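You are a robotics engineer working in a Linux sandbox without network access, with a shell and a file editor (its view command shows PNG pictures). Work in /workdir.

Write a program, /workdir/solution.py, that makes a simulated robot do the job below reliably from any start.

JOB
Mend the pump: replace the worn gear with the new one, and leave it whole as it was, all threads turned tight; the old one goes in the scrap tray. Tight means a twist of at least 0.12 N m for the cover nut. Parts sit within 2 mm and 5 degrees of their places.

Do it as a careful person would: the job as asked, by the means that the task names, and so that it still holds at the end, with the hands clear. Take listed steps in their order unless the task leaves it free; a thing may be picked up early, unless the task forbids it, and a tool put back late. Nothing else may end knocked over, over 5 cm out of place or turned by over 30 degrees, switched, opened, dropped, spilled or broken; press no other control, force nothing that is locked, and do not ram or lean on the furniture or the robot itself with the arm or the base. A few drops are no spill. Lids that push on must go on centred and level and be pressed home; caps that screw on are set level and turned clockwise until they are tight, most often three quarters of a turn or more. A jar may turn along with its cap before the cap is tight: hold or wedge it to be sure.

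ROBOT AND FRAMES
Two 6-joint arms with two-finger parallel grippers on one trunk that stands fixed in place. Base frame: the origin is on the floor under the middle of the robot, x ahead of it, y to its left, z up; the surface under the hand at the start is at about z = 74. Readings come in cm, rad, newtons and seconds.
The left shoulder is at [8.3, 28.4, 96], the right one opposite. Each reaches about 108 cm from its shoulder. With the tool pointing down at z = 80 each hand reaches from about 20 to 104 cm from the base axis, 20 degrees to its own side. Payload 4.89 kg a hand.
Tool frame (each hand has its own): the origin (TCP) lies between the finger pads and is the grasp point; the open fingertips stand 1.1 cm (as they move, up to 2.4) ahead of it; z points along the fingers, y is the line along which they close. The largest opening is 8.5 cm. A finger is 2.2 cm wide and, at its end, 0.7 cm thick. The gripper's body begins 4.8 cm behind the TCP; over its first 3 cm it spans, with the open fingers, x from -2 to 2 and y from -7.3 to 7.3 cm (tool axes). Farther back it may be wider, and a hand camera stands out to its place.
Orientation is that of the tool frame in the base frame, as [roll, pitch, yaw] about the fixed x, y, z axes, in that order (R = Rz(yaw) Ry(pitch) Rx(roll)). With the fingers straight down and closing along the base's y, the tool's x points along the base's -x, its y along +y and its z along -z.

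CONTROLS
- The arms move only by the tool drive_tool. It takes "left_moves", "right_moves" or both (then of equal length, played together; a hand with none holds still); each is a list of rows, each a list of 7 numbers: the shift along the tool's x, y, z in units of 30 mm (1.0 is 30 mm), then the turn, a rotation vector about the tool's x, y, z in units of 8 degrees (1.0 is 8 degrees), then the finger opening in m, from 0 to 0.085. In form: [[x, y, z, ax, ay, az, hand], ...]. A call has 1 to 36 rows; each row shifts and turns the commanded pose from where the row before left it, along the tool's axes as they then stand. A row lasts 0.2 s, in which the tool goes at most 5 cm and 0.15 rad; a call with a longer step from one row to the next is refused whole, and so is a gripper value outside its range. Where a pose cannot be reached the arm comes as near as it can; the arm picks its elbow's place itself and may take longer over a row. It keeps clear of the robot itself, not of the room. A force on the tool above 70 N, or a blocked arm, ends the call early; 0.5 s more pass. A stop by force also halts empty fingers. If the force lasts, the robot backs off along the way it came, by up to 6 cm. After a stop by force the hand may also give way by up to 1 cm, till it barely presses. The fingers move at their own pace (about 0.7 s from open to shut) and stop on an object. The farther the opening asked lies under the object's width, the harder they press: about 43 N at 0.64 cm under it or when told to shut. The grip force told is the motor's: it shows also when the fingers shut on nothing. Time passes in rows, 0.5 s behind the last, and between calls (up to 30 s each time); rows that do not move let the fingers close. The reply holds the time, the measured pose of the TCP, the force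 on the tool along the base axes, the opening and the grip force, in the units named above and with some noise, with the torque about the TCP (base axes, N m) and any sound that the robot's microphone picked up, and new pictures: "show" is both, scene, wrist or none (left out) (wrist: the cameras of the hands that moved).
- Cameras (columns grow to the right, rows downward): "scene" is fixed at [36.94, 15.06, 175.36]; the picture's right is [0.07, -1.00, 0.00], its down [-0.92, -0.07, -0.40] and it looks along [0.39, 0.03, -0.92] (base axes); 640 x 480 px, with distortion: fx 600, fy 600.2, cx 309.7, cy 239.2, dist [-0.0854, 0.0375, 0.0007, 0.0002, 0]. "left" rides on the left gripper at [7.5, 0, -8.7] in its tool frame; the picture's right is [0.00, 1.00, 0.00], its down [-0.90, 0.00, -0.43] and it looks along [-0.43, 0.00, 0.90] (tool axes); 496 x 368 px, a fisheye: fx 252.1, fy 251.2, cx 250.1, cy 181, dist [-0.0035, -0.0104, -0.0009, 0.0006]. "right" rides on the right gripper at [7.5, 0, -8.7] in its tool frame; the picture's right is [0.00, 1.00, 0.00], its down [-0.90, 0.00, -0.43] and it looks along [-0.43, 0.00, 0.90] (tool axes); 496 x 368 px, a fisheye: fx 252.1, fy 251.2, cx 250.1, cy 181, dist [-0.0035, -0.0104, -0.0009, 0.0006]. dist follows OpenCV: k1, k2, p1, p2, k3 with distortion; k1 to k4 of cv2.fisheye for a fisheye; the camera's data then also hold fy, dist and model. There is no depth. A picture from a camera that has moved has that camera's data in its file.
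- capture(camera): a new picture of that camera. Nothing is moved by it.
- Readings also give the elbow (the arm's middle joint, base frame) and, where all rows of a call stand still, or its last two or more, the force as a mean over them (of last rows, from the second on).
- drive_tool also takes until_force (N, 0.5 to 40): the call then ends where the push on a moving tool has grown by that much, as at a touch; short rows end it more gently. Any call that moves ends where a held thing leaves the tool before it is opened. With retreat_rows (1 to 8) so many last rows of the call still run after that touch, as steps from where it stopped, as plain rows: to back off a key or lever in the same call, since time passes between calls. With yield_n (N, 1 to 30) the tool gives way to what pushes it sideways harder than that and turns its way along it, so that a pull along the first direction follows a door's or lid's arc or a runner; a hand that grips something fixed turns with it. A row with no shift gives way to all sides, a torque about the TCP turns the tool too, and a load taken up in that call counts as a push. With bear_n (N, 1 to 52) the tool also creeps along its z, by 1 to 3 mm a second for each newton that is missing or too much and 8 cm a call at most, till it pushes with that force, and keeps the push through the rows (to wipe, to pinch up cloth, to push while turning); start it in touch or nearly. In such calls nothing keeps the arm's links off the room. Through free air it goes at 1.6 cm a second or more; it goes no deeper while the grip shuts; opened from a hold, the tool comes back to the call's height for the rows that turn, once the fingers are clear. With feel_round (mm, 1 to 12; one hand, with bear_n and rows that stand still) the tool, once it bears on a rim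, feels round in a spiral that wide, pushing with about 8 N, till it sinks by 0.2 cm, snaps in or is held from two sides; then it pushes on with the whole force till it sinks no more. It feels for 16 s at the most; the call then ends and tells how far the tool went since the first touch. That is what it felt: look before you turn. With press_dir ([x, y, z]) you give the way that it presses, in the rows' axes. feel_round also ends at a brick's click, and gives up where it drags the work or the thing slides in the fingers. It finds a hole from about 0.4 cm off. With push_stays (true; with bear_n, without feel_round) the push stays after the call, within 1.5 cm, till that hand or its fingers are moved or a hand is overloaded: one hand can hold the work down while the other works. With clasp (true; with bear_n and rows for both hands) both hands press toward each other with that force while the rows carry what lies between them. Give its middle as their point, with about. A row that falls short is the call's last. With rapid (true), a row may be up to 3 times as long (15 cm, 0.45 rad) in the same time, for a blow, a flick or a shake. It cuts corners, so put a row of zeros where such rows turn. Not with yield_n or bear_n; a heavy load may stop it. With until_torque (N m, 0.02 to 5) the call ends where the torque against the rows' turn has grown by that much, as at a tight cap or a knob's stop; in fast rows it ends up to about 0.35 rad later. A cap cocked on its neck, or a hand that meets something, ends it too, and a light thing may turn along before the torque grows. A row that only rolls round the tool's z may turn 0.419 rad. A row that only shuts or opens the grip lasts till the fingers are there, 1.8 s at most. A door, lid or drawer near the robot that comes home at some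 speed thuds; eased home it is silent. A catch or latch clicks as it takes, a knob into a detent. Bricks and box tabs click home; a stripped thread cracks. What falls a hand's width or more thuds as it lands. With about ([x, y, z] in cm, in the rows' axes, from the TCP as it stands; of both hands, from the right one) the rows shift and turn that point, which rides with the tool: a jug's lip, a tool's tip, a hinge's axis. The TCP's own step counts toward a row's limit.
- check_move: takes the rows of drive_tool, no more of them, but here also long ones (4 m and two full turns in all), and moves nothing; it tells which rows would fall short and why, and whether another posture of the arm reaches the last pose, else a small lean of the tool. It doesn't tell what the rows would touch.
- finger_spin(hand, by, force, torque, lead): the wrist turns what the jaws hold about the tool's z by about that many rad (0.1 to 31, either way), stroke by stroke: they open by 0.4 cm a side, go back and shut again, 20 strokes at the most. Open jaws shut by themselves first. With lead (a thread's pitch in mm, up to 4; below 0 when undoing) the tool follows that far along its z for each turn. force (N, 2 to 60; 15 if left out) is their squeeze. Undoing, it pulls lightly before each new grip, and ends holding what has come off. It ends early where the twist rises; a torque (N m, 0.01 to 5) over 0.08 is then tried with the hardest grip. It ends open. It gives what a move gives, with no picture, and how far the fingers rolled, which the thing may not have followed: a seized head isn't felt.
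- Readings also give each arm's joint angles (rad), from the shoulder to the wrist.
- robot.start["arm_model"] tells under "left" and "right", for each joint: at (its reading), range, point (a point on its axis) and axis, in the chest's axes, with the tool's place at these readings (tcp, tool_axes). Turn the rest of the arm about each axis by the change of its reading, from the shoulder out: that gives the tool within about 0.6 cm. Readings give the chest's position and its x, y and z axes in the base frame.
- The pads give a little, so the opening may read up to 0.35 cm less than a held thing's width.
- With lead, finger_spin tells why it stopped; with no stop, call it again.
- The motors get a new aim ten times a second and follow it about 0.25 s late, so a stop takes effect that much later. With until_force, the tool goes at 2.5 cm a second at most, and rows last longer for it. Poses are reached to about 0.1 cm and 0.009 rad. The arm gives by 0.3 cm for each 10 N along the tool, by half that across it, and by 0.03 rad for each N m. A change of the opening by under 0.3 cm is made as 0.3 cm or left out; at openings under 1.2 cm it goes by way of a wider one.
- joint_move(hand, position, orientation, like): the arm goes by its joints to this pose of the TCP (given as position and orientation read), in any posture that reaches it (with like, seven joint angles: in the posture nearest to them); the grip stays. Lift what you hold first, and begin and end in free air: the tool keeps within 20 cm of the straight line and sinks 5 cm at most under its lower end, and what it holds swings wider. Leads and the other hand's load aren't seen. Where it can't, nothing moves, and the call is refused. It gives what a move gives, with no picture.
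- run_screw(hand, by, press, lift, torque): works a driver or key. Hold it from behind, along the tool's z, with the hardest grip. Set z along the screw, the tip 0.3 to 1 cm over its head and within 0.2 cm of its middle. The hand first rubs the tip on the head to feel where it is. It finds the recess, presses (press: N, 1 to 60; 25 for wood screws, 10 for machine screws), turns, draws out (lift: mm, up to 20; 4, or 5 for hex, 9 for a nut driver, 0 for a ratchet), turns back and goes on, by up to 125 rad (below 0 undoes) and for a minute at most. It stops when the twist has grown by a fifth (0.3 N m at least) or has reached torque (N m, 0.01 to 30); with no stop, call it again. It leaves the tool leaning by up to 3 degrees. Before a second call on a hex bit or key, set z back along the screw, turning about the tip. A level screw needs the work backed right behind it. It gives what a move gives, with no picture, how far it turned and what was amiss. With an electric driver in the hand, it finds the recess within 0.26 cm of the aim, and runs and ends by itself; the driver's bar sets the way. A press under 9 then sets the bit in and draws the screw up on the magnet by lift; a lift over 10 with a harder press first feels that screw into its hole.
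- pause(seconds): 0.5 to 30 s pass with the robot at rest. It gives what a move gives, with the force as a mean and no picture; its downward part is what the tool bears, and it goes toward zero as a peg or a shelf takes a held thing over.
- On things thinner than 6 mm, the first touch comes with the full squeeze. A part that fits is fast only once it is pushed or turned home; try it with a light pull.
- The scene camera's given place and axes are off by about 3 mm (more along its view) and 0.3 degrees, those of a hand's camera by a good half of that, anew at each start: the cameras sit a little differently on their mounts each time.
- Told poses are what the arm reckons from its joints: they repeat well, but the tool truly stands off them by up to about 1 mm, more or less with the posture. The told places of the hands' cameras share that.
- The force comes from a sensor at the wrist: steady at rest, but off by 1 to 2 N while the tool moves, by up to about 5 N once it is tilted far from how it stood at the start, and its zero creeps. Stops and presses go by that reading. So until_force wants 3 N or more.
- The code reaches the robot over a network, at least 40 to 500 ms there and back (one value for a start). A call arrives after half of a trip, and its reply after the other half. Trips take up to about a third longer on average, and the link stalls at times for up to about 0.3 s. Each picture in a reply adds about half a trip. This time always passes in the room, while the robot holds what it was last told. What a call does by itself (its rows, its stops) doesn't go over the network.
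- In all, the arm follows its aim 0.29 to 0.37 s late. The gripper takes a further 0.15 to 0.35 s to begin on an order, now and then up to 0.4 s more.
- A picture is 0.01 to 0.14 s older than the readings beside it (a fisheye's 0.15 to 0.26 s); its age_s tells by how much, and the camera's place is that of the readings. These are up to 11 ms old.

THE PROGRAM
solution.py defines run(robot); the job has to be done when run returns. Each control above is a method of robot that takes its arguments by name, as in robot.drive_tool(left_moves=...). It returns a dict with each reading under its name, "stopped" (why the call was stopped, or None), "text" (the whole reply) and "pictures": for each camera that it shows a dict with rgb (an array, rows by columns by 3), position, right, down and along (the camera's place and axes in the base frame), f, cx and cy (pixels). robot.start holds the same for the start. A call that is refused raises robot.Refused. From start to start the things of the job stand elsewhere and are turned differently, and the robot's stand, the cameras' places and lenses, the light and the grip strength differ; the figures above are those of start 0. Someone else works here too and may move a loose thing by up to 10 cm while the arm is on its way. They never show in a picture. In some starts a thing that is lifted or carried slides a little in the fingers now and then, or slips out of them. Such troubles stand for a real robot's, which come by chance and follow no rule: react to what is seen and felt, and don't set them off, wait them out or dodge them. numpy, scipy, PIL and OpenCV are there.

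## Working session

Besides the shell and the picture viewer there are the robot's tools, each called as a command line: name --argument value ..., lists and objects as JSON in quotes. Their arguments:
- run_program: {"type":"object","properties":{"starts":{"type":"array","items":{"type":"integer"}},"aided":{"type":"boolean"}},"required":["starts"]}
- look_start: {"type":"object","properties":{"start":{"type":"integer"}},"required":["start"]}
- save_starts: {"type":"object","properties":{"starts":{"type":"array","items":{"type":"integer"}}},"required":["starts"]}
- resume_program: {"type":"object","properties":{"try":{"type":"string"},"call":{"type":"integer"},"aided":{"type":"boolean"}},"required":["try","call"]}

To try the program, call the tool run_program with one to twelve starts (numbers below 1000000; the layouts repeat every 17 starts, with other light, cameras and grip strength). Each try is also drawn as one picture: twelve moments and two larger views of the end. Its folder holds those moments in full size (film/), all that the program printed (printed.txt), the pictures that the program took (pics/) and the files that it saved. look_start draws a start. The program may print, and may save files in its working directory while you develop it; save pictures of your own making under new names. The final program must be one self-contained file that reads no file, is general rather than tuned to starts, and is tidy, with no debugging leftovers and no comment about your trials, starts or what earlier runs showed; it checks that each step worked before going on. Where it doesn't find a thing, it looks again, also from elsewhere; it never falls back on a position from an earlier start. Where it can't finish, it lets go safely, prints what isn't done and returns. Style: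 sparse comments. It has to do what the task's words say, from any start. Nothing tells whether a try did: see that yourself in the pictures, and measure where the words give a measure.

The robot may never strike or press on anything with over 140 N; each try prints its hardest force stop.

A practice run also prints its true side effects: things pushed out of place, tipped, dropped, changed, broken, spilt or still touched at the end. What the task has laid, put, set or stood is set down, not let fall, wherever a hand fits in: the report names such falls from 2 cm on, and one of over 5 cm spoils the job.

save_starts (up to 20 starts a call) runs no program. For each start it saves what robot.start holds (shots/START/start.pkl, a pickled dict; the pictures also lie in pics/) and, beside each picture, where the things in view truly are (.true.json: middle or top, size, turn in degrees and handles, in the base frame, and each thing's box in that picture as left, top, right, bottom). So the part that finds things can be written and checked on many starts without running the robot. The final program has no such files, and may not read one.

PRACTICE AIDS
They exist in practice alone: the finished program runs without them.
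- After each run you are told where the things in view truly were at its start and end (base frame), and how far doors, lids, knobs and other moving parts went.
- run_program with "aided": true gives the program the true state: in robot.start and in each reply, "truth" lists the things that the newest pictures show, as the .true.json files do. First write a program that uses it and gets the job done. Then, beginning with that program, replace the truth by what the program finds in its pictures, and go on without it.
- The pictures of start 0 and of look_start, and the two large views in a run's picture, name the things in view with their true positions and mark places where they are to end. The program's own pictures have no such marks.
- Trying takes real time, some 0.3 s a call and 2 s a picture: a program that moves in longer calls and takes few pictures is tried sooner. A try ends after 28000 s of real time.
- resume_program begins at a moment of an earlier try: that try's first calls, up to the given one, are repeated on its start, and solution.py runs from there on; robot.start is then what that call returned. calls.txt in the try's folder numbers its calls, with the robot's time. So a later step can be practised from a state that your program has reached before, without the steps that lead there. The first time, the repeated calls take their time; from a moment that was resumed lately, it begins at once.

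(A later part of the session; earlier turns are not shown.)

```bash
cd /workdir && ls && wc -l src/*.py && cat mk.sh && cat src/00_head.py src/10_vision.py
```

```text
dev
mk.sh
pics
runs
shots
solution.py
src
src_v1
src_v2
start0
v
   51 src/00_head.py
  338 src/10_vision.py
  123 src/12_shapes.py
  177 src/20_arm.py
  716 src/30_job.py
 1405 total
#!/bin/sh
cd /workdir
if [ "$1" = final ]; then cat src/*.py | grep -v '^ *DEBUG(' > solution.py; else cat src/*.py dev/debug.py $1 > solution.py; fi
python3 -m pyflakes solution.py 2>/dev/null; python3 -c "import solution"
"""Replace the worn gear of the oil pump. Lengths are in cm, angles in rad."""
import math
from collections import namedtuple
from functools import partial
from itertools import product

import cv2
import numpy as np
from scipy import fft, ndimage
from scipy.spatial.transform import Rotation

DEG, TURN = math.pi / 180, 2 * math.pi
UP = np.array([0.0, 0.0, 1.0])


class Trouble(Exception):
    """A step that could not be done."""


def turn(vector):
    return Rotation.from_rotvec(vector).as_matrix()


def turn_between(a, b):
    return Rotation.from_matrix(a.T @ b).as_rotvec()


def heading(angle):
    return np.array([math.cos(angle), math.sin(angle), 0.0])


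def wrap(angle, period=TURN):
    return (angle + period / 2) % period - period / 2


def pointing_down(yaw):
    """Tool axes with the fingers down and the camera looking toward yaw."""
    return turn(UP * yaw) @ np.diag([-1.0, 1.0, -1.0])


def lean_and_yaw(axes):
    across = np.cross(-UP, axes[:, 2])
    size = np.linalg.norm(across)
    lean = across / max(size, 1e-9) * math.atan2(size, -axes[2, 2])
    level = turn(-lean) @ axes
    return lean, math.atan2(-level[1, 0], -level[0, 0])


def fingertip(opening):
    """How far the fingertips stand ahead of the TCP."""
    return float(np.interp(opening, [0, 2, 4, 6, 8.5], [2.4, 2.37, 2.2, 1.85, 1.1]))


class Pose:
    def __init__(self, place, axes=np.eye(3), score=0.0):
        self.place, self.axes, self.score = np.array(place, float), axes, score

    def at(self, points):
        return self.place + np.asarray(points, float) @ self.axes.T

    def within(self, points):
        return (points - self.place) @ self.axes

    def __matmul__(self, other):
        return Pose(self.at(other.place), self.axes @ other.axes)

    def inverse(self):
        return Pose(-self.place @ self.axes, self.axes.T)

    def nudged(self, change):
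        return Pose(self.place + change[:3], turn(change[3:]) @ self.axes)

    @property
    def yaw(self):
        return math.atan2(self.axes[1, 0], self.axes[0, 0])

    @property
    def tilt(self):
        return math.acos(np.clip(self.axes[2, 2], -1, 1))


def best_first(pose):
    return -pose.score


class View:
    """A picture and its camera; mount is the camera's error in its own axes."""

    def __init__(self, picture, mount=np.zeros(6), tool=None, width=None):
        self.tool, self.width = tool, width
        self.image = np.log(np.asarray(picture["rgb"], np.float32) + 25)
        u, _, v = np.linalg.svd(np.array([picture["right"], picture["down"], picture["along"]], float).T)
        self.told = Pose(picture["position"], u @ v)
        self.focal = np.array([picture["f"], picture.get("fy", picture["f"])])
        self.centre = np.array([picture["cx"], picture["cy"]])
        self.dist = list(picture.get("dist", [])) + [0.0] * 5
        self.fisheye = picture.get("model") == "fisheye"
        self.set_mount(mount)

    def set_mount(self, mount):
        self.camera = Pose(self.told.at(mount[:3]), self.told.axes @ turn(mount[3:]))

    def pixel(self, points):
        q, k = self.camera.within(points), self.dist
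        if self.fisheye:
            r = np.maximum(np.hypot(q[..., 0], q[..., 1]), 1e-9)
            angle = np.arctan2(r, q[..., 2])
            s = np.minimum(angle, 1.4) ** 2
            flat = q[..., :2] * (angle * (1 + s * (k[0] + s * (k[1] + s * (k[2] + s * k[3])))) / r)[..., None]
        else:
            x, y = np.moveaxis(q[..., :2] / np.maximum(q[..., 2:], 1e-3), -1, 0)
            s = x * x + y * y
            g = 1 + s * (k[0] + s * (k[1] + s * k[4]))
            flat = np.stack([x * g + 2 * k[2] * x * y + k[3] * (s + 2 * x * x),
                             y * g + 2 * k[3] * x * y + k[2] * (s + 2 * y * y)], -1)
        return flat * self.focal + self.centre

    def shows(self, points, margin=4):
        """Which points lie in the picture and are not behind the camera's own gripper."""
        pixels = self.pixel(points)
        shown = ((pixels > margin) & (pixels < np.array(self.image.shape[1::-1]) - 1 - margin)).all(-1)
        shown &= np.linalg.norm((pixels - self.centre) / self.focal, axis=-1) < 1.0
        if self.tool:
            eye = self.tool.within(self.camera.place)
            rays = self.tool.within(points) - eye
            for face in (1.3, 0.0, -1.3):
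                share = (face - eye[0]) / np.minimum(rays[..., 0], -1e-6)
                gap = np.abs(eye[1] + share * rays[..., 1]) - self.width / 2
                back = fingertip(self.width) + 0.2 - eye[2] - share * rays[..., 2]
                shown &= (share > 1) | (back < 0) | (gap > 1.1 + 0.6 * back) | ((gap < -0.1) & (back < 5))
        return shown

    def colours(self, pixels):
        return cv2.remap(self.image, pixels.astype(np.float32), None, cv2.INTER_CUBIC, borderMode=cv2.BORDER_REPLICATE)

    def plan(self, points):
        """The colours at a grid of points, and where they are in sight."""
        return self.colours(self.pixel(points)), self.shows(points)

    def tint(self, points):
        """The colour at these points, measured against that of the grey fingers."""
        fingers = self.tool.at([(1.1, side * (self.width / 2 + 0.35), fingertip(self.width) - back)
                                for side in (-1, 1) for back in np.arange(0.4, 3, 0.2)])
        seen, grey = (np.median(self.colours(self.pixel(p)[None])[0], axis=0) for p in (points, fingers))
        return seen - grey


def level_grid(centre, count, cell):
    steps = (np.arange(count) - count // 2) * cell
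    return centre + np.stack(np.meshgrid(steps, steps, [0.0], indexing="ij"), -1)[:, :, 0]


def circle(radius, x=0.0, y=0.0, corners=48):
    angles = np.arange(corners) * 2 * math.pi / corners
    return np.stack([x + radius * np.cos(angles), y + radius * np.sin(angles)], -1)


def hull(*outlines):
    points = np.concatenate(outlines)
    return points[cv2.convexHull(points.astype(np.float32), returnPoints=False)[:, 0]]


def rectangle(half_x, half_y):
    return np.array([[1, 1], [-1, 1], [-1, -1], [1, -1]]) * [half_x, half_y]


def along_outline(outline, spacing):
    """Evenly spread points of a closed outline, and its direction at each."""
    sides = np.roll(outline, -1, 0) - outline
    lengths = np.linalg.norm(sides, axis=1)
    ends = np.cumsum(lengths)
    count = max(8, round(ends[-1] / spacing))
    way = (np.arange(count) + 0.5) * ends[-1] / count
    side = np.searchsorted(ends, way)
    directions = sides[side] / lengths[side, None]
    return outline[side] + directions * (way - ends[side] + lengths[side])[:, None], directions


class Shape:
    """A solid of upright prisms (outline, bottom, top, marks); later ones replace earlier ones.

    The marks name the edges that show in pictures (top, bottom, sides) and whether it is a hole.
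    """
    CELL = 0.04

    def __init__(self, prisms, spacing=0.2):
        self.prisms, self.spacing = prisms, spacing
        self.half = int(max(np.abs(prism[0]).max() for prism in prisms) / self.CELL) + 4
        self.top = np.full((2 * self.half + 1,) * 2, -99, np.float32)
        self.bottom = -self.top
        rims = []
        for outline, bottom, top, marks in prisms:
            corners = [np.round((outline[:, ::-1] / self.CELL + self.half) * 16).astype(np.int32)]
            cv2.fillPoly(self.top, corners, bottom if "hole" in marks else top, shift=4)
            cv2.fillPoly(self.bottom, corners, bottom, shift=4)
            points, directions = along_outline(outline, spacing)
            for z in [top] * ("top" in marks) + [bottom] * ("bottom" in marks):
                rims.append(np.c_[points, np.full(len(points), z), directions, np.zeros(len(points))])
        self.top = cv2.erode(self.top, np.ones((3, 3), np.uint8)) - 0.05
        self.bottom = cv2.dilate(self.bottom, np.ones((3, 3), np.uint8)) + 0.05
        self.rims = np.concatenate(rims)
        self.corners = np.array([[*point, z] for prism in prisms for point in prism[0] for z in prism[1:3]])
        self.radius = np.linalg.norm(self.corners, axis=1).max()
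        self.steps = np.cumsum(np.linspace(0.1, self.radius / 6, 20))

    def contains(self, points):
        i, j = (np.clip(np.rint(points[..., k] / self.CELL).astype(int) + self.half, 0, 2 * self.half) for k in (0, 1))
        return (points[..., 2] < self.top[i, j]) & (points[..., 2] > self.bottom[i, j])

    def resting(self, place, axes):
        """The pose with these axes in which the shape stands on the level of place, above it."""
        return Pose(place - UP * (self.corners @ axes[2]).min(), axes)

    def edges(self, eye):
        """Points and directions of the edges that show from the eye, in the shape's own frame."""
        found = [self.rims]
        for outline, bottom, top, marks in self.prisms:
            if "sides" in marks:
                sides, rays = np.roll(outline, -1, 0) - outline, eye[:2] - outline
                facing = sides[:, 0] * rays[:, 1] - sides[:, 1] * rays[:, 0] > 0
                corners = outline[facing != np.roll(facing, 1)]
                heights = np.arange(bottom + self.spacing / 2, top, self.spacing)
                lines = np.zeros((len(corners), len(heights), 6))
                lines[..., :2], lines[..., 2], lines[..., 5] = corners[:, None], heights, 1
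                found.append(lines.reshape(-1, 6))
        found = np.concatenate(found)
        rays = eye - found[:, :3]
        rays /= np.linalg.norm(rays, axis=1, keepdims=True)
        hidden = self.contains(found[:, None, :3] + rays[:, None] * self.steps[:, None]).any(1)
        end_on = np.abs((rays * found[:, 3:]).sum(1)) > 0.93
        found = found[~hidden & ~end_on]
        return found[:, :3], found[:, 3:]


def gradients(image, sigma):
    """Gradient direction as a doubled angle, and its squared strength, summed over the colours."""
    smooth = cv2.GaussianBlur(image, (0, 0), sigma)
    slope = (cv2.Sobel(smooth, -1, 0, 1) + 1j * cv2.Sobel(smooth, -1, 1, 0)) / 8
    return (slope ** 2).mean(-1), (np.abs(slope) ** 2).mean(-1)


def scan(views, shape, guesses, reach, cell):
    """Slide each guessed pose up to reach along x and y. Returns the best pose of each, best first."""
    centre = np.mean([guess.place for guess in guesses], axis=0)
    span = int(reach / cell)
    count = fft.next_fast_len(2 * int(span + 1.25 * shape.radius / cell) + 1)
    spectra = []
    for view in views:
        image, shown = view.plan(level_grid(centre, count, cell))
        direction, strength = gradients(image, 0.7)
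        field = direction / (strength + 3 * np.median(strength) + 0.012 ** 2) * shown
        spectra.append(fft.fft2(ndimage.gaussian_filter(field, 0.6).astype(np.complex64)))
    shifts = np.arange(-span, span + 1)
    results = []
    for guess in guesses:
        total = 0
        for view, spectrum in zip(views, spectra):
            eye = view.camera.place
            points, directions = shape.edges(guess.within(eye))
            rays, directions = guess.at(points) - eye, directions @ guess.axes.T
            cast = eye + rays * ((centre[2] - eye[2]) / rays[:, 2:]) - centre
            along = directions - rays * (directions[:, 2:] / rays[:, 2:])
            along = along[:, 0] + 1j * along[:, 1]
            weights = -along ** 2 / np.maximum(np.abs(along) ** 2, 0.6)
            template = np.zeros((count, count), np.complex64)
            np.add.at(template, tuple((np.rint(cast[:, :2] / cell).astype(int).T + count // 2) % count), weights)
            total = total + spectrum * fft.fft2(template).conj() / np.float32(np.abs(weights).sum() + 1e-6)
        scores = fft.ifft2(total).real[np.ix_(shifts, shifts)] / len(views)
        i, j = np.unravel_index(scores.argmax(), scores.shape)
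        results.append(Pose(guess.place + [shifts[i] * cell, shifts[j] * cell, 0], guess.axes, float(scores[i, j])))
    return sorted(results, key=best_first)


def match_edges(view, shape, pose, reach):
    """For each edge point: the picture's nearest strong edge across it, within reach pixels."""
    points, directions = shape.edges(pose.within(view.camera.place))
    pixels = view.pixel(pose.at(points))
    along = view.pixel(pose.at(points + 0.01 * directions)) - pixels
    keep = view.shows(pose.at(points), reach + 2)
    points, pixels, along = points[keep], pixels[keep], along[keep]
    if not len(points):
        return points, pixels, pixels, np.zeros(0)
    along /= np.linalg.norm(along, axis=1, keepdims=True)
    normals = along[:, ::-1] * [1, -1]
    offsets = np.arange(-reach - 1, reach + 1.01, 0.25)
    strips = [view.colours((pixels + along * k)[:, None] + normals[:, None] * offsets[:, None]) for k in (-1, 0, 1)]
    slope = np.sqrt((ndimage.gaussian_filter1d(sum(strips) / 3, 2.0, axis=1, order=1) ** 2).mean(-1)) * 4
    before, here, after = slope[:, 3:-5], slope[:, 4:-4], slope[:, 5:-3]
    peaks = (here > before) & (here >= after)
    merit = peaks * here / (here + 0.06) * np.exp(-0.5 * (offsets[4:-4] / (0.7 * reach)) ** 2)
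    best = np.arange(len(points)), merit.argmax(1)
    a, b, c = before[best], here[best], after[best]
    shift = offsets[4:-4][best[1]] + 0.125 * (c - a) / np.maximum(2 * b - a - c, 1e-6) * peaks[best]
    return points, pixels + normals * shift[:, None], normals, peaks[best] * b ** 2 / (b ** 2 + 0.03 ** 2)


def fit(views, shape, pose, doubt, mount_doubt=None, reaches=(5, 4, 3, 2, 2, 2)):
    """Move a pose onto the pictures' edges, and score it.

    doubt holds how far each of the three shifts and turns may be off. With mount_doubt the error
    of the camera's mount is fitted as well, and left in the views. Returns the pose and that error.
    """
    spread = np.r_[doubt, np.zeros(6) if mount_doubt is None else mount_doubt]
    free = np.flatnonzero(spread)
    state = np.zeros(12)

    def misses(state):
        moved = pose.nudged(state[:6])
        if mount_doubt is not None:
            for view in views:
                view.set_mount(state[6:])
        return np.concatenate([((view.pixel(moved.at(points)) - pixels) * normals).sum(1)
                               for view, (points, pixels, normals, _) in zip(views, matches)])

    for reach in reaches:
        matches = [match_edges(view, shape, pose.nudged(state[:6]), reach) for view in views]
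        trust = np.concatenate([match[3] for match in matches])
        if len(trust) < 12:
            return Pose(pose.place, pose.axes), state[6:]
        miss = misses(state)
        slopes = np.stack([(misses(state + 1e-4 * np.eye(12)[k]) - miss) / 1e-4 for k in free], 1)
        change = np.zeros(len(free))
        for _ in range(4):
            weights = 0.2 * trust / (1 + ((miss + slopes @ change) / (0.35 * reach)) ** 2) ** 2
            change = -np.linalg.solve((slopes.T * weights) @ slopes + np.diag(spread[free] ** -2),
                                      slopes.T @ (weights * miss) + state[free] / spread[free] ** 2)
        state[free] += change
        misses(state)
    result = pose.nudged(state[:6])
    result.score = scan(views, shape, [result], 0, 0.08)[0].score
    return result, state[6:]


def sweep(views, shape, attitudes, centre, reach, cell):
    """Scan a wide area tile by tile. Returns the best pose of each tile, best first."""
    steps = np.arange(-math.ceil(reach / 20 - 0.5), math.ceil(reach / 20 + 0.5)) * 20.0
    best = [scan(views, shape, [Pose(centre + [x, y, 0], axes) for axes in attitudes], 10.5, cell)[0]
            for x in steps for y in steps]
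    return sorted(best, key=best_first)


def clumps(views, centre, reach, radius):
    """Places where edges of all directions crowd within the radius and few lie around. Best first."""
    cell = radius / 13
    grid = level_grid(centre, int(2 * reach / cell), cell)
    distance = np.hypot(*np.mgrid[-29:30, -29:30]) / 13
    disc, ring = distance < 1, (distance > 1.6) & (distance < 2.2)
    mean = lambda image, over: cv2.filter2D(image.astype(np.float32), -1, over / over.sum())
    total, witnesses = 0, 0.5
    for view in views:
        image, shown = view.plan(grid)
        direction, strength = gradients(image, 0.8)
        scale = shown / (strength + 3 * np.median(strength) + 0.02 ** 2)
        straight = np.hypot(mean(direction.real * scale, disc), mean(direction.imag * scale, disc))
        shown = mean(shown, disc) > 0.99
        total += shown * (mean(strength * scale, disc) - straight - 0.7 * mean(strength * scale, ring))
        witnesses += shown
    score = total / witnesses
    peaks = (score == ndimage.maximum_filter(score, 31)) & (score > 0.08)
    return sorted((Pose(place, score=s) for place, s in zip(grid[peaks], score[peaks])), key=best_first)


def bare_table(view, grid):
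    """For each point of a grid on the table, how far the nearest thing or edge is."""
    image, shown = view.plan(grid)
    _, strength = gradients(image, 1.2)
    faint = strength > max(0.014 ** 2, 10 * np.median(strength[shown]))
    edges = ndimage.binary_propagation(faint & (strength > 0.03 ** 2), mask=faint)
    room = ndimage.distance_transform_edt(np.pad(shown & ~edges, 1))[1:-1, 1:-1] * (grid[1, 0, 0] - grid[0, 0, 0])
    patches, _ = ndimage.label(room > 1.2)
    return room * (patches == np.argmax(np.bincount(patches.ravel(), (patches > 0).ravel())))


def redness(view, grid):
    image, shown = view.plan(grid)
    red, green, blue = np.moveaxis(cv2.GaussianBlur(image, (0, 0), 1), -1, 0)
    return shown & (red - np.maximum(green, 2 * green - blue) > 0.2), shown


def red_tray(view, centre):
    """The outline of a red thing of the scrap tray's size at the level of centre, or None."""
    grid = level_grid(centre, 400, 0.3)
    patches, count = ndimage.label(ndimage.binary_closing(redness(view, grid)[0], iterations=2))
    for label in range(1, count + 1):
        points = grid[patches == label][:, :2].astype(np.float32)
        box = cv2.minAreaRect(points)
        if 11 < min(box[1]) < 18 and 14 < max(box[1]) < 21 and len(points) * 0.3 ** 2 > 130:
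            return cv2.boxPoints(box)
    return None
```

```bash
cd /workdir && cat src/12_shapes.py src/20_arm.py
```

```text
# The pump's frame: origin in the middle of the housing's top, x toward the drive gear.
STUD, SHAFT, PLATE, HOUSING, DRIVE_TOP = 6.4, 1.8, 1.2, 6.2, 4.0
PITCH, THREAD, TIGHT, TRAY_FLOOR = 0.15, 0.9, 0.12, 0.4
THREAD_ANGLE = TURN * THREAD / PITCH
COVER_OUTLINE = hull(circle(2.85, SHAFT), circle(2.85, -SHAFT), circle(1.3, STUD), circle(1.3, -STUD))
BOSS_OUTLINE = hull(circle(1.33, SHAFT), circle(1.33, -SHAFT))
NUT_OUTLINE = circle(0.99, corners=6)[:, ::-1]
TOOTH = [(1.32, -14), (1.6, -11.2), (1.85, -7.6), (2.15, -2.5), (2.15, 2.5), (1.85, 7.6), (1.6, 11.2), (1.32, 14)]
GEAR_OUTLINE = np.array([r * heading((36 * k + angle) * DEG)[:2] for k in range(10) for r, angle in TOOTH])
SHAFT_PRISMS = [(circle(0.7, SHAFT), -5, 3.9, ""), (circle(0.6, SHAFT), -5, DRIVE_TOP, "top"), (circle(0.73, -SHAFT), -5, 2, "top")]
BASE_PRISMS = [(rectangle(10.5, 6.2), -HOUSING, PLATE - HOUSING, "top"), (rectangle(1.4, 5.4), -HOUSING, -1, "")]

SHAFTS = Shape(SHAFT_PRISMS, 0.15)
CLOSED_PUMP = Shape(BASE_PRISMS + [(COVER_OUTLINE, -5, 1, "top"), (BOSS_OUTLINE, -5, 1.95, "top")] + SHAFT_PRISMS
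                    + [(circle(0.51, x), -5, 2, "top") for x in (-STUD, STUD)], 0.3)
OPEN_PUMP = Shape(BASE_PRISMS + [(COVER_OUTLINE, -5, 0, "top"), (circle(2.2, -SHAFT), -3, 0, "hole")]
                  + SHAFT_PRISMS[:2] + [(circle(0.42, x), -5, 2, "top") for x in (-STUD, STUD)], 0.3)
GEAR_FACE = Shape([(GEAR_OUTLINE, -1.5, 1.48, "top"), (circle(0.7), -1.5, 5.5, "")])
GEAR = Shape([(GEAR_OUTLINE, -1.48, 1.48, "top bottom sides"), (circle(0.68), -2.6, 3.5, "sides"),
              (circle(0.61), -2.7, 3.58, "top bottom")])
NUT = Shape([(NUT_OUTLINE, -0.5, 0.5, "top bottom sides"), (circle(0.51), -0.5, 0.5, "top bottom hole")], 0.1)
COVER_FACE = Shape([(BOSS_OUTLINE, 1, 1.95, "top")], 0.15)
COVER = Shape([(COVER_OUTLINE, 0, 1, "top bottom"), (BOSS_OUTLINE, 0, 1.95, "top")]
              + [(circle(0.75, x), 0, 1.95, "top bottom hole") for x in (-SHAFT, SHAFT)]
              + [(circle(0.57, x), 0, 1, "top bottom hole") for x in (-STUD, STUD)], 0.25)


def attitudes(yaws, tilts=(0,), spins=(0,)):
    return [turn(UP * yaw * DEG) @ turn([0, tilt * DEG, 0]) @ turn(UP * spin * DEG)
            for tilt in tilts for yaw in yaws for spin in spins]


def hand_points(width, opening):
    """Points that the gripper takes up between these two openings, in the tool frame."""
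    fingers = [(x * (1.1 if back < 3.8 else 1.9), side * y, fingertip(width) - back)
               for back in np.arange(0, 12, 0.75) for x in (-1, -0.5, 0, 0.5, 1) for side in (-1, 1)
               for y in np.linspace(width / 2 + 0.2, min(opening / 2 + 0.8 + 0.45 * back, 7.3), 4)]
    return np.array(fingers + [(x, y, z) for x in (9.7, 6.7, -5.6) for y in (-2, 0, 2) for z in (-8.6, -12.3)])


class Grip:
    """A way to hold a part, with the tool poses for it in the part's frame.

    The pads close across the part's axis at the given height, where it has the given width, and
    the fingertips go beyond that point, but not under the floor. Angles are in degrees.
    """

    def __init__(self, height, beyond, width, opening, closings, most_pitch, cost=0.0, floor=-99):
        self.height, self.beyond, self.width, self.opening = height, beyond, width, opening
        self.snug, self.ample = hand_points(width, opening + 0.3), hand_points(width, opening + 2.5)
        self.tools = []
        for closing, pitch, shift in product(closings, range(-most_pitch, most_pitch + 1, 5), (0, -0.6, 0.6)):
            axes = pointing_down((closing - 90) * DEG) @ turn([0, pitch * DEG, 0])
            tip = UP * height + axes @ [shift, 0, beyond]
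            lift = max(floor - tip[2] + 1.1 * abs(axes[2, 0]), 0)
            place = tip + UP * lift - axes[:, 2] * fingertip(width)
            self.tools.append(Pose(place, axes, -cost - 1.3 * lift - 0.4 * abs(shift)))


# A sort of part: its whole shape and what shows of it in its seat, the ways it rests on a level
# and askew, the tilts by which it can be stood up, its size in a picture, the least score that
# counts as seeing it, the bare table that it is given when laid down, and its grips, plainest first.
Sort = namedtuple("Sort", "shape face attitudes askew tilts radius sure room grips")
NUTS = Sort(NUT, None, attitudes(range(0, 60, 6)) + attitudes(range(0, 180, 15), [90]),
            attitudes(range(0, 360, 30), [25, 50, 70], [0, 30]), (0, 43), 1.0, 0.33, 4.5,
            [Grip(0, 0.32, 1.7, 2.8, range(0, 360, 60), 30, floor=-0.33),
             Grip(0, 0.32, 1.8, 2.8, range(0, 360, 15), 100, 0.4)])
GEARS = Sort(GEAR, GEAR_FACE, attitudes(range(0, 36, 6), [0, 180]) + attitudes(range(0, 360, 10), [43, 90, 123], [18]),
             attitudes(range(0, 360, 20), [15, 30, 58, 74, 106, 140, 160], [0, 18]), (0, 43, 90, 123), 2.1, 0.26, 6.0,
             [Grip(2.55, 0.7, 1.4, 3.0, range(0, 360, 18), 130, floor=1.84),
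              Grip(0, 1.3, 4.2, 5.6, range(0, 360, 18), 175, 0.4), Grip(0, 0.3, 4.2, 5.6, range(0, 360, 18), 175, 0.8)])
COVERS = Sort(COVER, COVER_FACE, attitudes(range(0, 180, 3), [0, 180]),
              [turn(heading(way * DEG) * angle * DEG) @ flat for flat in attitudes(range(0, 180, 8), [0, 180])
               for angle in (15, 32) for way in range(0, 360, 45)], (0, 75), 7.7, 0.4, 9.5,
              [Grip(1.5, 0.35, 2.68, 4.2, (90, 270), 40, floor=1.14), Grip(0.5, 0.3, 5.7, 7.0, (90, 270), 175, 0.6)])


def rusty(tint):
    return tint[0] - tint[2] > 0.18


def brassy(tint):
    return tint[0] - tint[2] > 0.2 or tint[0] > 0.7


class Part:
    def __init__(self, name, sort, home, fitted=True, coloured=lambda tint: True):
        self.name, self.sort, self.home, self.fitted, self.coloured = name, sort, Pose(home), fitted, coloured
        self.seat, self.undone = self.home, 0.0
        self.pose, self.fell, self.failed_grips, self.misses = None, False, [], 0

    @property
    def upright(self):
        return self.pose.tilt < 33 * DEG

    def guesses(self, views, place, level, cell, askew=False, reach=2.5):
        shape, place = self.sort.shape, np.append(place[:2], level)
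        return scan(views, shape, [shape.resting(place, axes) for axes in (self.sort.askew if askew else self.sort.attitudes)], reach, cell)

    def shows_colour(self, views, pose):
        ring = pose.place + np.c_[circle(0.68), np.full(48, 0.5)]
        return any(self.coloured(view.tint(ring)) for view in views)

    def recognise(self, views, place, levels, unlikeliness):
        """This part's pose within a few cm of place, on one of the levels (height, askew), or None."""
        shape, cell, found = self.sort.shape, 0.08 if self.sort.radius < 3 else 0.12, []
        for level, askew in levels:
            guesses = self.guesses(views, place, level, cell * (1.5 if askew else 1), askew, 3.5 if askew else 5)
            for guess in [guess for guess in guesses if unlikeliness(guess, askew) < 1][:3]:
                resting = guess if askew else fit(views, shape, guess, [1, 1, 0.15, 0, 0, 0.2], reaches=(3, 2, 2))[0]
                free = fit(views, shape, resting, [1, 1, 0.5, 0.15, 0.15, 0.2], reaches=(6, 4, 4, 3, 3, 2, 2)[0 if askew else 3:])[0]
                tilted = free.score > resting.score + 0.06 and abs(free.tilt - resting.tilt) * self.sort.radius > 0.3
                pose = free if askew or tilted else resting
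                pose.score -= unlikeliness(pose)
                if self.shows_colour(views, pose):
                    found.append(pose)
            found.sort(key=best_first)
            if found and found[0].score > 1.5 * self.sort.sure:
                break
        DEBUG('recognise', self.name, [(round(pose.score, 2), pose.place.round(2), round(pose.tilt / DEG), round(pose.yaw / DEG, 1)) for pose in found[:1]])
        return found[0] if found and found[0].score > self.sort.sure else None


class Arm:
    ROLL_LIMIT = 166 * DEG

    def __init__(self, robot, name):
        self.robot, self.name = robot, name
        self.mount, self.pump = np.zeros(6), None
        self.idle_force, self.idle_twist = np.zeros(3), 0.0
        self.read(robot.start)
        self.aim, self.aim_axes = self.place.copy(), self.axes.copy()
        self.opening = min(self.width, 8.5)
        model = robot.start["arm_model"][name]
        point = np.array(model["point"]) + robot.start["chest position"]
        side, last = np.array(model["axis"][1]), np.array(model["axis"][6])
        wrist = point[6] + last * ((point[5] - point[6]) @ last)
        links = np.diff([point[1], point[3], point[4], wrist], axis=0)
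        upper, fore, self.wrist_length = np.linalg.norm(np.cross(links, side), axis=1)
        self.base, self.span = point[0], upper + fore
        self.offset = (wrist - self.base) @ side
        self.hand_length = np.linalg.norm(wrist - model["tcp"] - robot.start["chest position"])

    def read(self, reply):
        get = lambda key: reply[f"{self.name}_{key}"]
        self.place = np.array(get("position"), float)
        self.axes = Rotation.from_euler("xyz", get("orientation")).as_matrix()
        self.force = np.array(get("contact_force")) - self.idle_force
        self.twist = get("wrist_torque")[2] - self.idle_twist
        self.width = get("width")

    def zero(self):
        """Count force and twist from their present readings."""
        self.idle_force, self.idle_twist = self.idle_force + self.force, self.idle_twist + self.twist
        self.force, self.twist = np.zeros(3), 0.0

    @property
    def tool(self):
        return Pose(self.place, self.axes)

    def look(self):
        picture = self.robot.capture(camera=self.name)["pictures"][self.name]
        return View(picture, self.mount, self.tool, self.width)

    def look_down(self, place, yaw, height):
        """A picture with the open hand over place, or as near to that as it reaches."""
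        place, axes = np.append(place[:2], height), pointing_down(yaw)
        inward = np.append((self.base - place)[:2], 0)
        inward /= np.linalg.norm(inward)
        while self.slack(place, axes) < 0.6:
            place = place + 0.5 * inward
        while self.posture(place, axes)[0] < 24:
            place = place - 0.5 * inward
        self.travel(place, axes, height, 8.5)
        return self.look()

    def posture(self, place, axes):
        """First wrist joint (outward from the shoulder, above it), and the last joint's roll."""
        wrist = place - self.hand_length * axes[:, 2] - self.base
        far = max(math.hypot(wrist[0], wrist[1]), abs(self.offset))
        bearing = math.atan2(wrist[1], wrist[0]) - math.asin(self.offset / far)
        link = np.cross(axes[:, 2], heading(bearing + math.pi / 2))
        link /= np.linalg.norm(link)
        joint = wrist - self.wrist_length * link
        roll = math.atan2(link @ axes[:, 1], -link @ axes[:, 0])
        return joint @ heading(bearing), joint[2], roll

    def slack(self, place, axes=None):
        """How much of the arm's reach is left over at this pose."""
        out, up, _ = self.posture(place, pointing_down(0) if axes is None else axes)
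        return self.span - math.hypot(out, up)

    def roll(self, place, axes):
        return self.posture(place, axes)[2]

    def reaches(self, place, axes, spare=0.4):
        out, up, roll = self.posture(place, axes)
        return out > 18 and math.hypot(out, up) < self.span - spare and abs(roll) < self.ROLL_LIMIT

    def across(self, tool):
        """How far the wrist is over on the other arm's side."""
        return max(-np.sign(self.base[1]) * (tool.place[1] - self.hand_length * tool.axes[1, 2]), 0)

    def ceiling(self, place, axes):
        out, up, _ = self.posture(place, axes)
        return place[2] - up + math.sqrt(max((self.span - 0.3) ** 2 - out ** 2, 0))

    def ahead(self, place):
        """The yaw at which the last joint is in the middle of its range."""
        return self.roll(place, pointing_down(0))

    def follow(self, poses, free=True, **options):
        """Drive through (place, axes, opening), one row each. Returns why it stopped, or None."""
        for first in range(0, len(poses), 36):
            batch = poses[first:first + 36]
            track = [(self.aim, self.aim_axes)] + [pose[:2] for pose in batch]
            rows = [[*(a.T @ (q - p) / 3), *(turn_between(a, b) / (8 * DEG)), opening / 100]
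                    for (p, a), (q, b, opening) in zip(track, batch)]
            reply = self.robot.drive_tool(**{f"{self.name}_moves": np.round(rows, 7).tolist()}, **options)
            self.read(reply)
            self.opening = batch[-1][2]
            self.aim, self.aim_axes = track[-1]
            miss, skew = self.place - self.aim, turn_between(self.aim_axes, self.axes)
            if reply["stopped"] or (free and (np.linalg.norm(miss) > 0.3 or np.linalg.norm(skew) > 0.03)):
                self.aim, self.aim_axes = self.place.copy(), self.axes.copy()
            elif free:
                self.aim, self.aim_axes = self.aim + miss / 2, self.aim_axes @ turn(skew / 2)
            if reply["stopped"]:
                return reply["stopped"]
        return None

    def line(self, place, axes=None, opening=None, step=4.0, start=None):
        p, a = (self.aim, self.aim_axes) if start is None else start[:2]
        spin = np.zeros(3) if axes is None else turn_between(a, axes)
        count = max(1, math.ceil(np.linalg.norm(place - p) / step), math.ceil(np.linalg.norm(spin) / 0.14))
        opening = self.opening if opening is None else opening
        return [(p + (place - p) * k / count, a @ turn(spin * k / count), opening) for k in range(1, count + 1)]

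    def rolling(self, angle, opening=None, step=0.41, start=None):
        """Poses that turn the tool about its own axis; from above, positive is clockwise."""
        p, a = (self.aim, self.aim_axes) if start is None else start[:2]
        count = math.ceil(abs(angle) / step)
        opening = self.opening if opening is None else opening
        return [(p, a @ turn(UP * angle * k / count), opening) for k in range(1, count + 1)]

    def move(self, place, axes=None, opening=None, step=4.0, **options):
        return self.follow(self.line(place, axes, opening, step), **options)

    def grip(self, opening):
        self.follow(self.line(self.aim, opening=opening), free=opening > self.opening)

    def settle(self, place, axes):
        """Come down on a pose in short steps, each of which trims the aim."""
        for above in (0.35, 0.0):
            self.move(place + UP * above, axes)

    def touch(self, depth, force=4.0, step=0.12):
        """Go straight down until something is met. True if it was."""
        place, axes = self.aim, self.aim_axes
        stopped = self.move(place - UP * depth, step=step, free=False, until_force=force)
        if stopped and "measured" not in stopped:
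            self.aim, self.aim_axes = np.append(place[:2], self.place[2]), axes
        return bool(stopped)

    def travel(self, place, axes, height, opening=None):
        """Rise to the height as far as the reach allows, cross over, and come down."""
        opening = self.opening if opening is None else opening
        (lean0, yaw0), (lean1, yaw1) = lean_and_yaw(self.aim_axes), lean_and_yaw(axes)
        start = self.aim
        rough = self.roll(start, self.aim_axes) - self.roll(place, axes) + self.ahead(place) - self.ahead(start)
        swing = rough + wrap(yaw1 - yaw0 - rough)
        count = max(1, math.ceil(np.linalg.norm((place - start)[:2]) / 3.5), math.ceil(np.linalg.norm(lean1 - lean0) / 0.09))
        gradual = np.clip(swing, -0.09 * count, 0.09 * count)
        # The rest of the swing is made at the end that is nearer to the robot.
        near = min(start, place, key=lambda p: p[0])
        early = swing - gradual if near is start else 0.0
        height, level = max(height, place[2]), max(height, start[2])
        poses = [(start, self.aim_axes, self.opening)]

        def go(share, yaw, z, opening):
            a = turn(lean0 + (lean1 - lean0) * share) @ pointing_down(yaw)
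            p = start + (place - start) * share
            p[2] = max(min(z, self.ceiling(p, a)), min(start[2], place[2]))
            poses.extend(self.line(p, a, opening, start=poses[-1]))

        if level > start[2] + 0.1:
            go(0, yaw0, level, self.opening)
            poses.append(poses[-1])
        poses.extend(self.rolling(-early, poses[-1][2], start=poses[-1]))
        for k in range(1, count + 1):
            go(k / count, yaw0 + early + gradual * k / count, level + (height - level) * k / count, opening)
        poses.extend(self.rolling(early + gradual - swing, opening, start=poses[-1]))
        if poses[-1][0][2] > place[2] + 0.1:
            poses.append(poses[-1])
            poses.extend(self.line(place, axes, opening, start=poses[-1]))
        stopped = self.follow(poses[1:])
        if stopped or np.linalg.norm(self.place - place) > 1.5:
            raise Trouble(f"the {self.name} hand did not get to its place ({stopped or 'out of reach'})")
```

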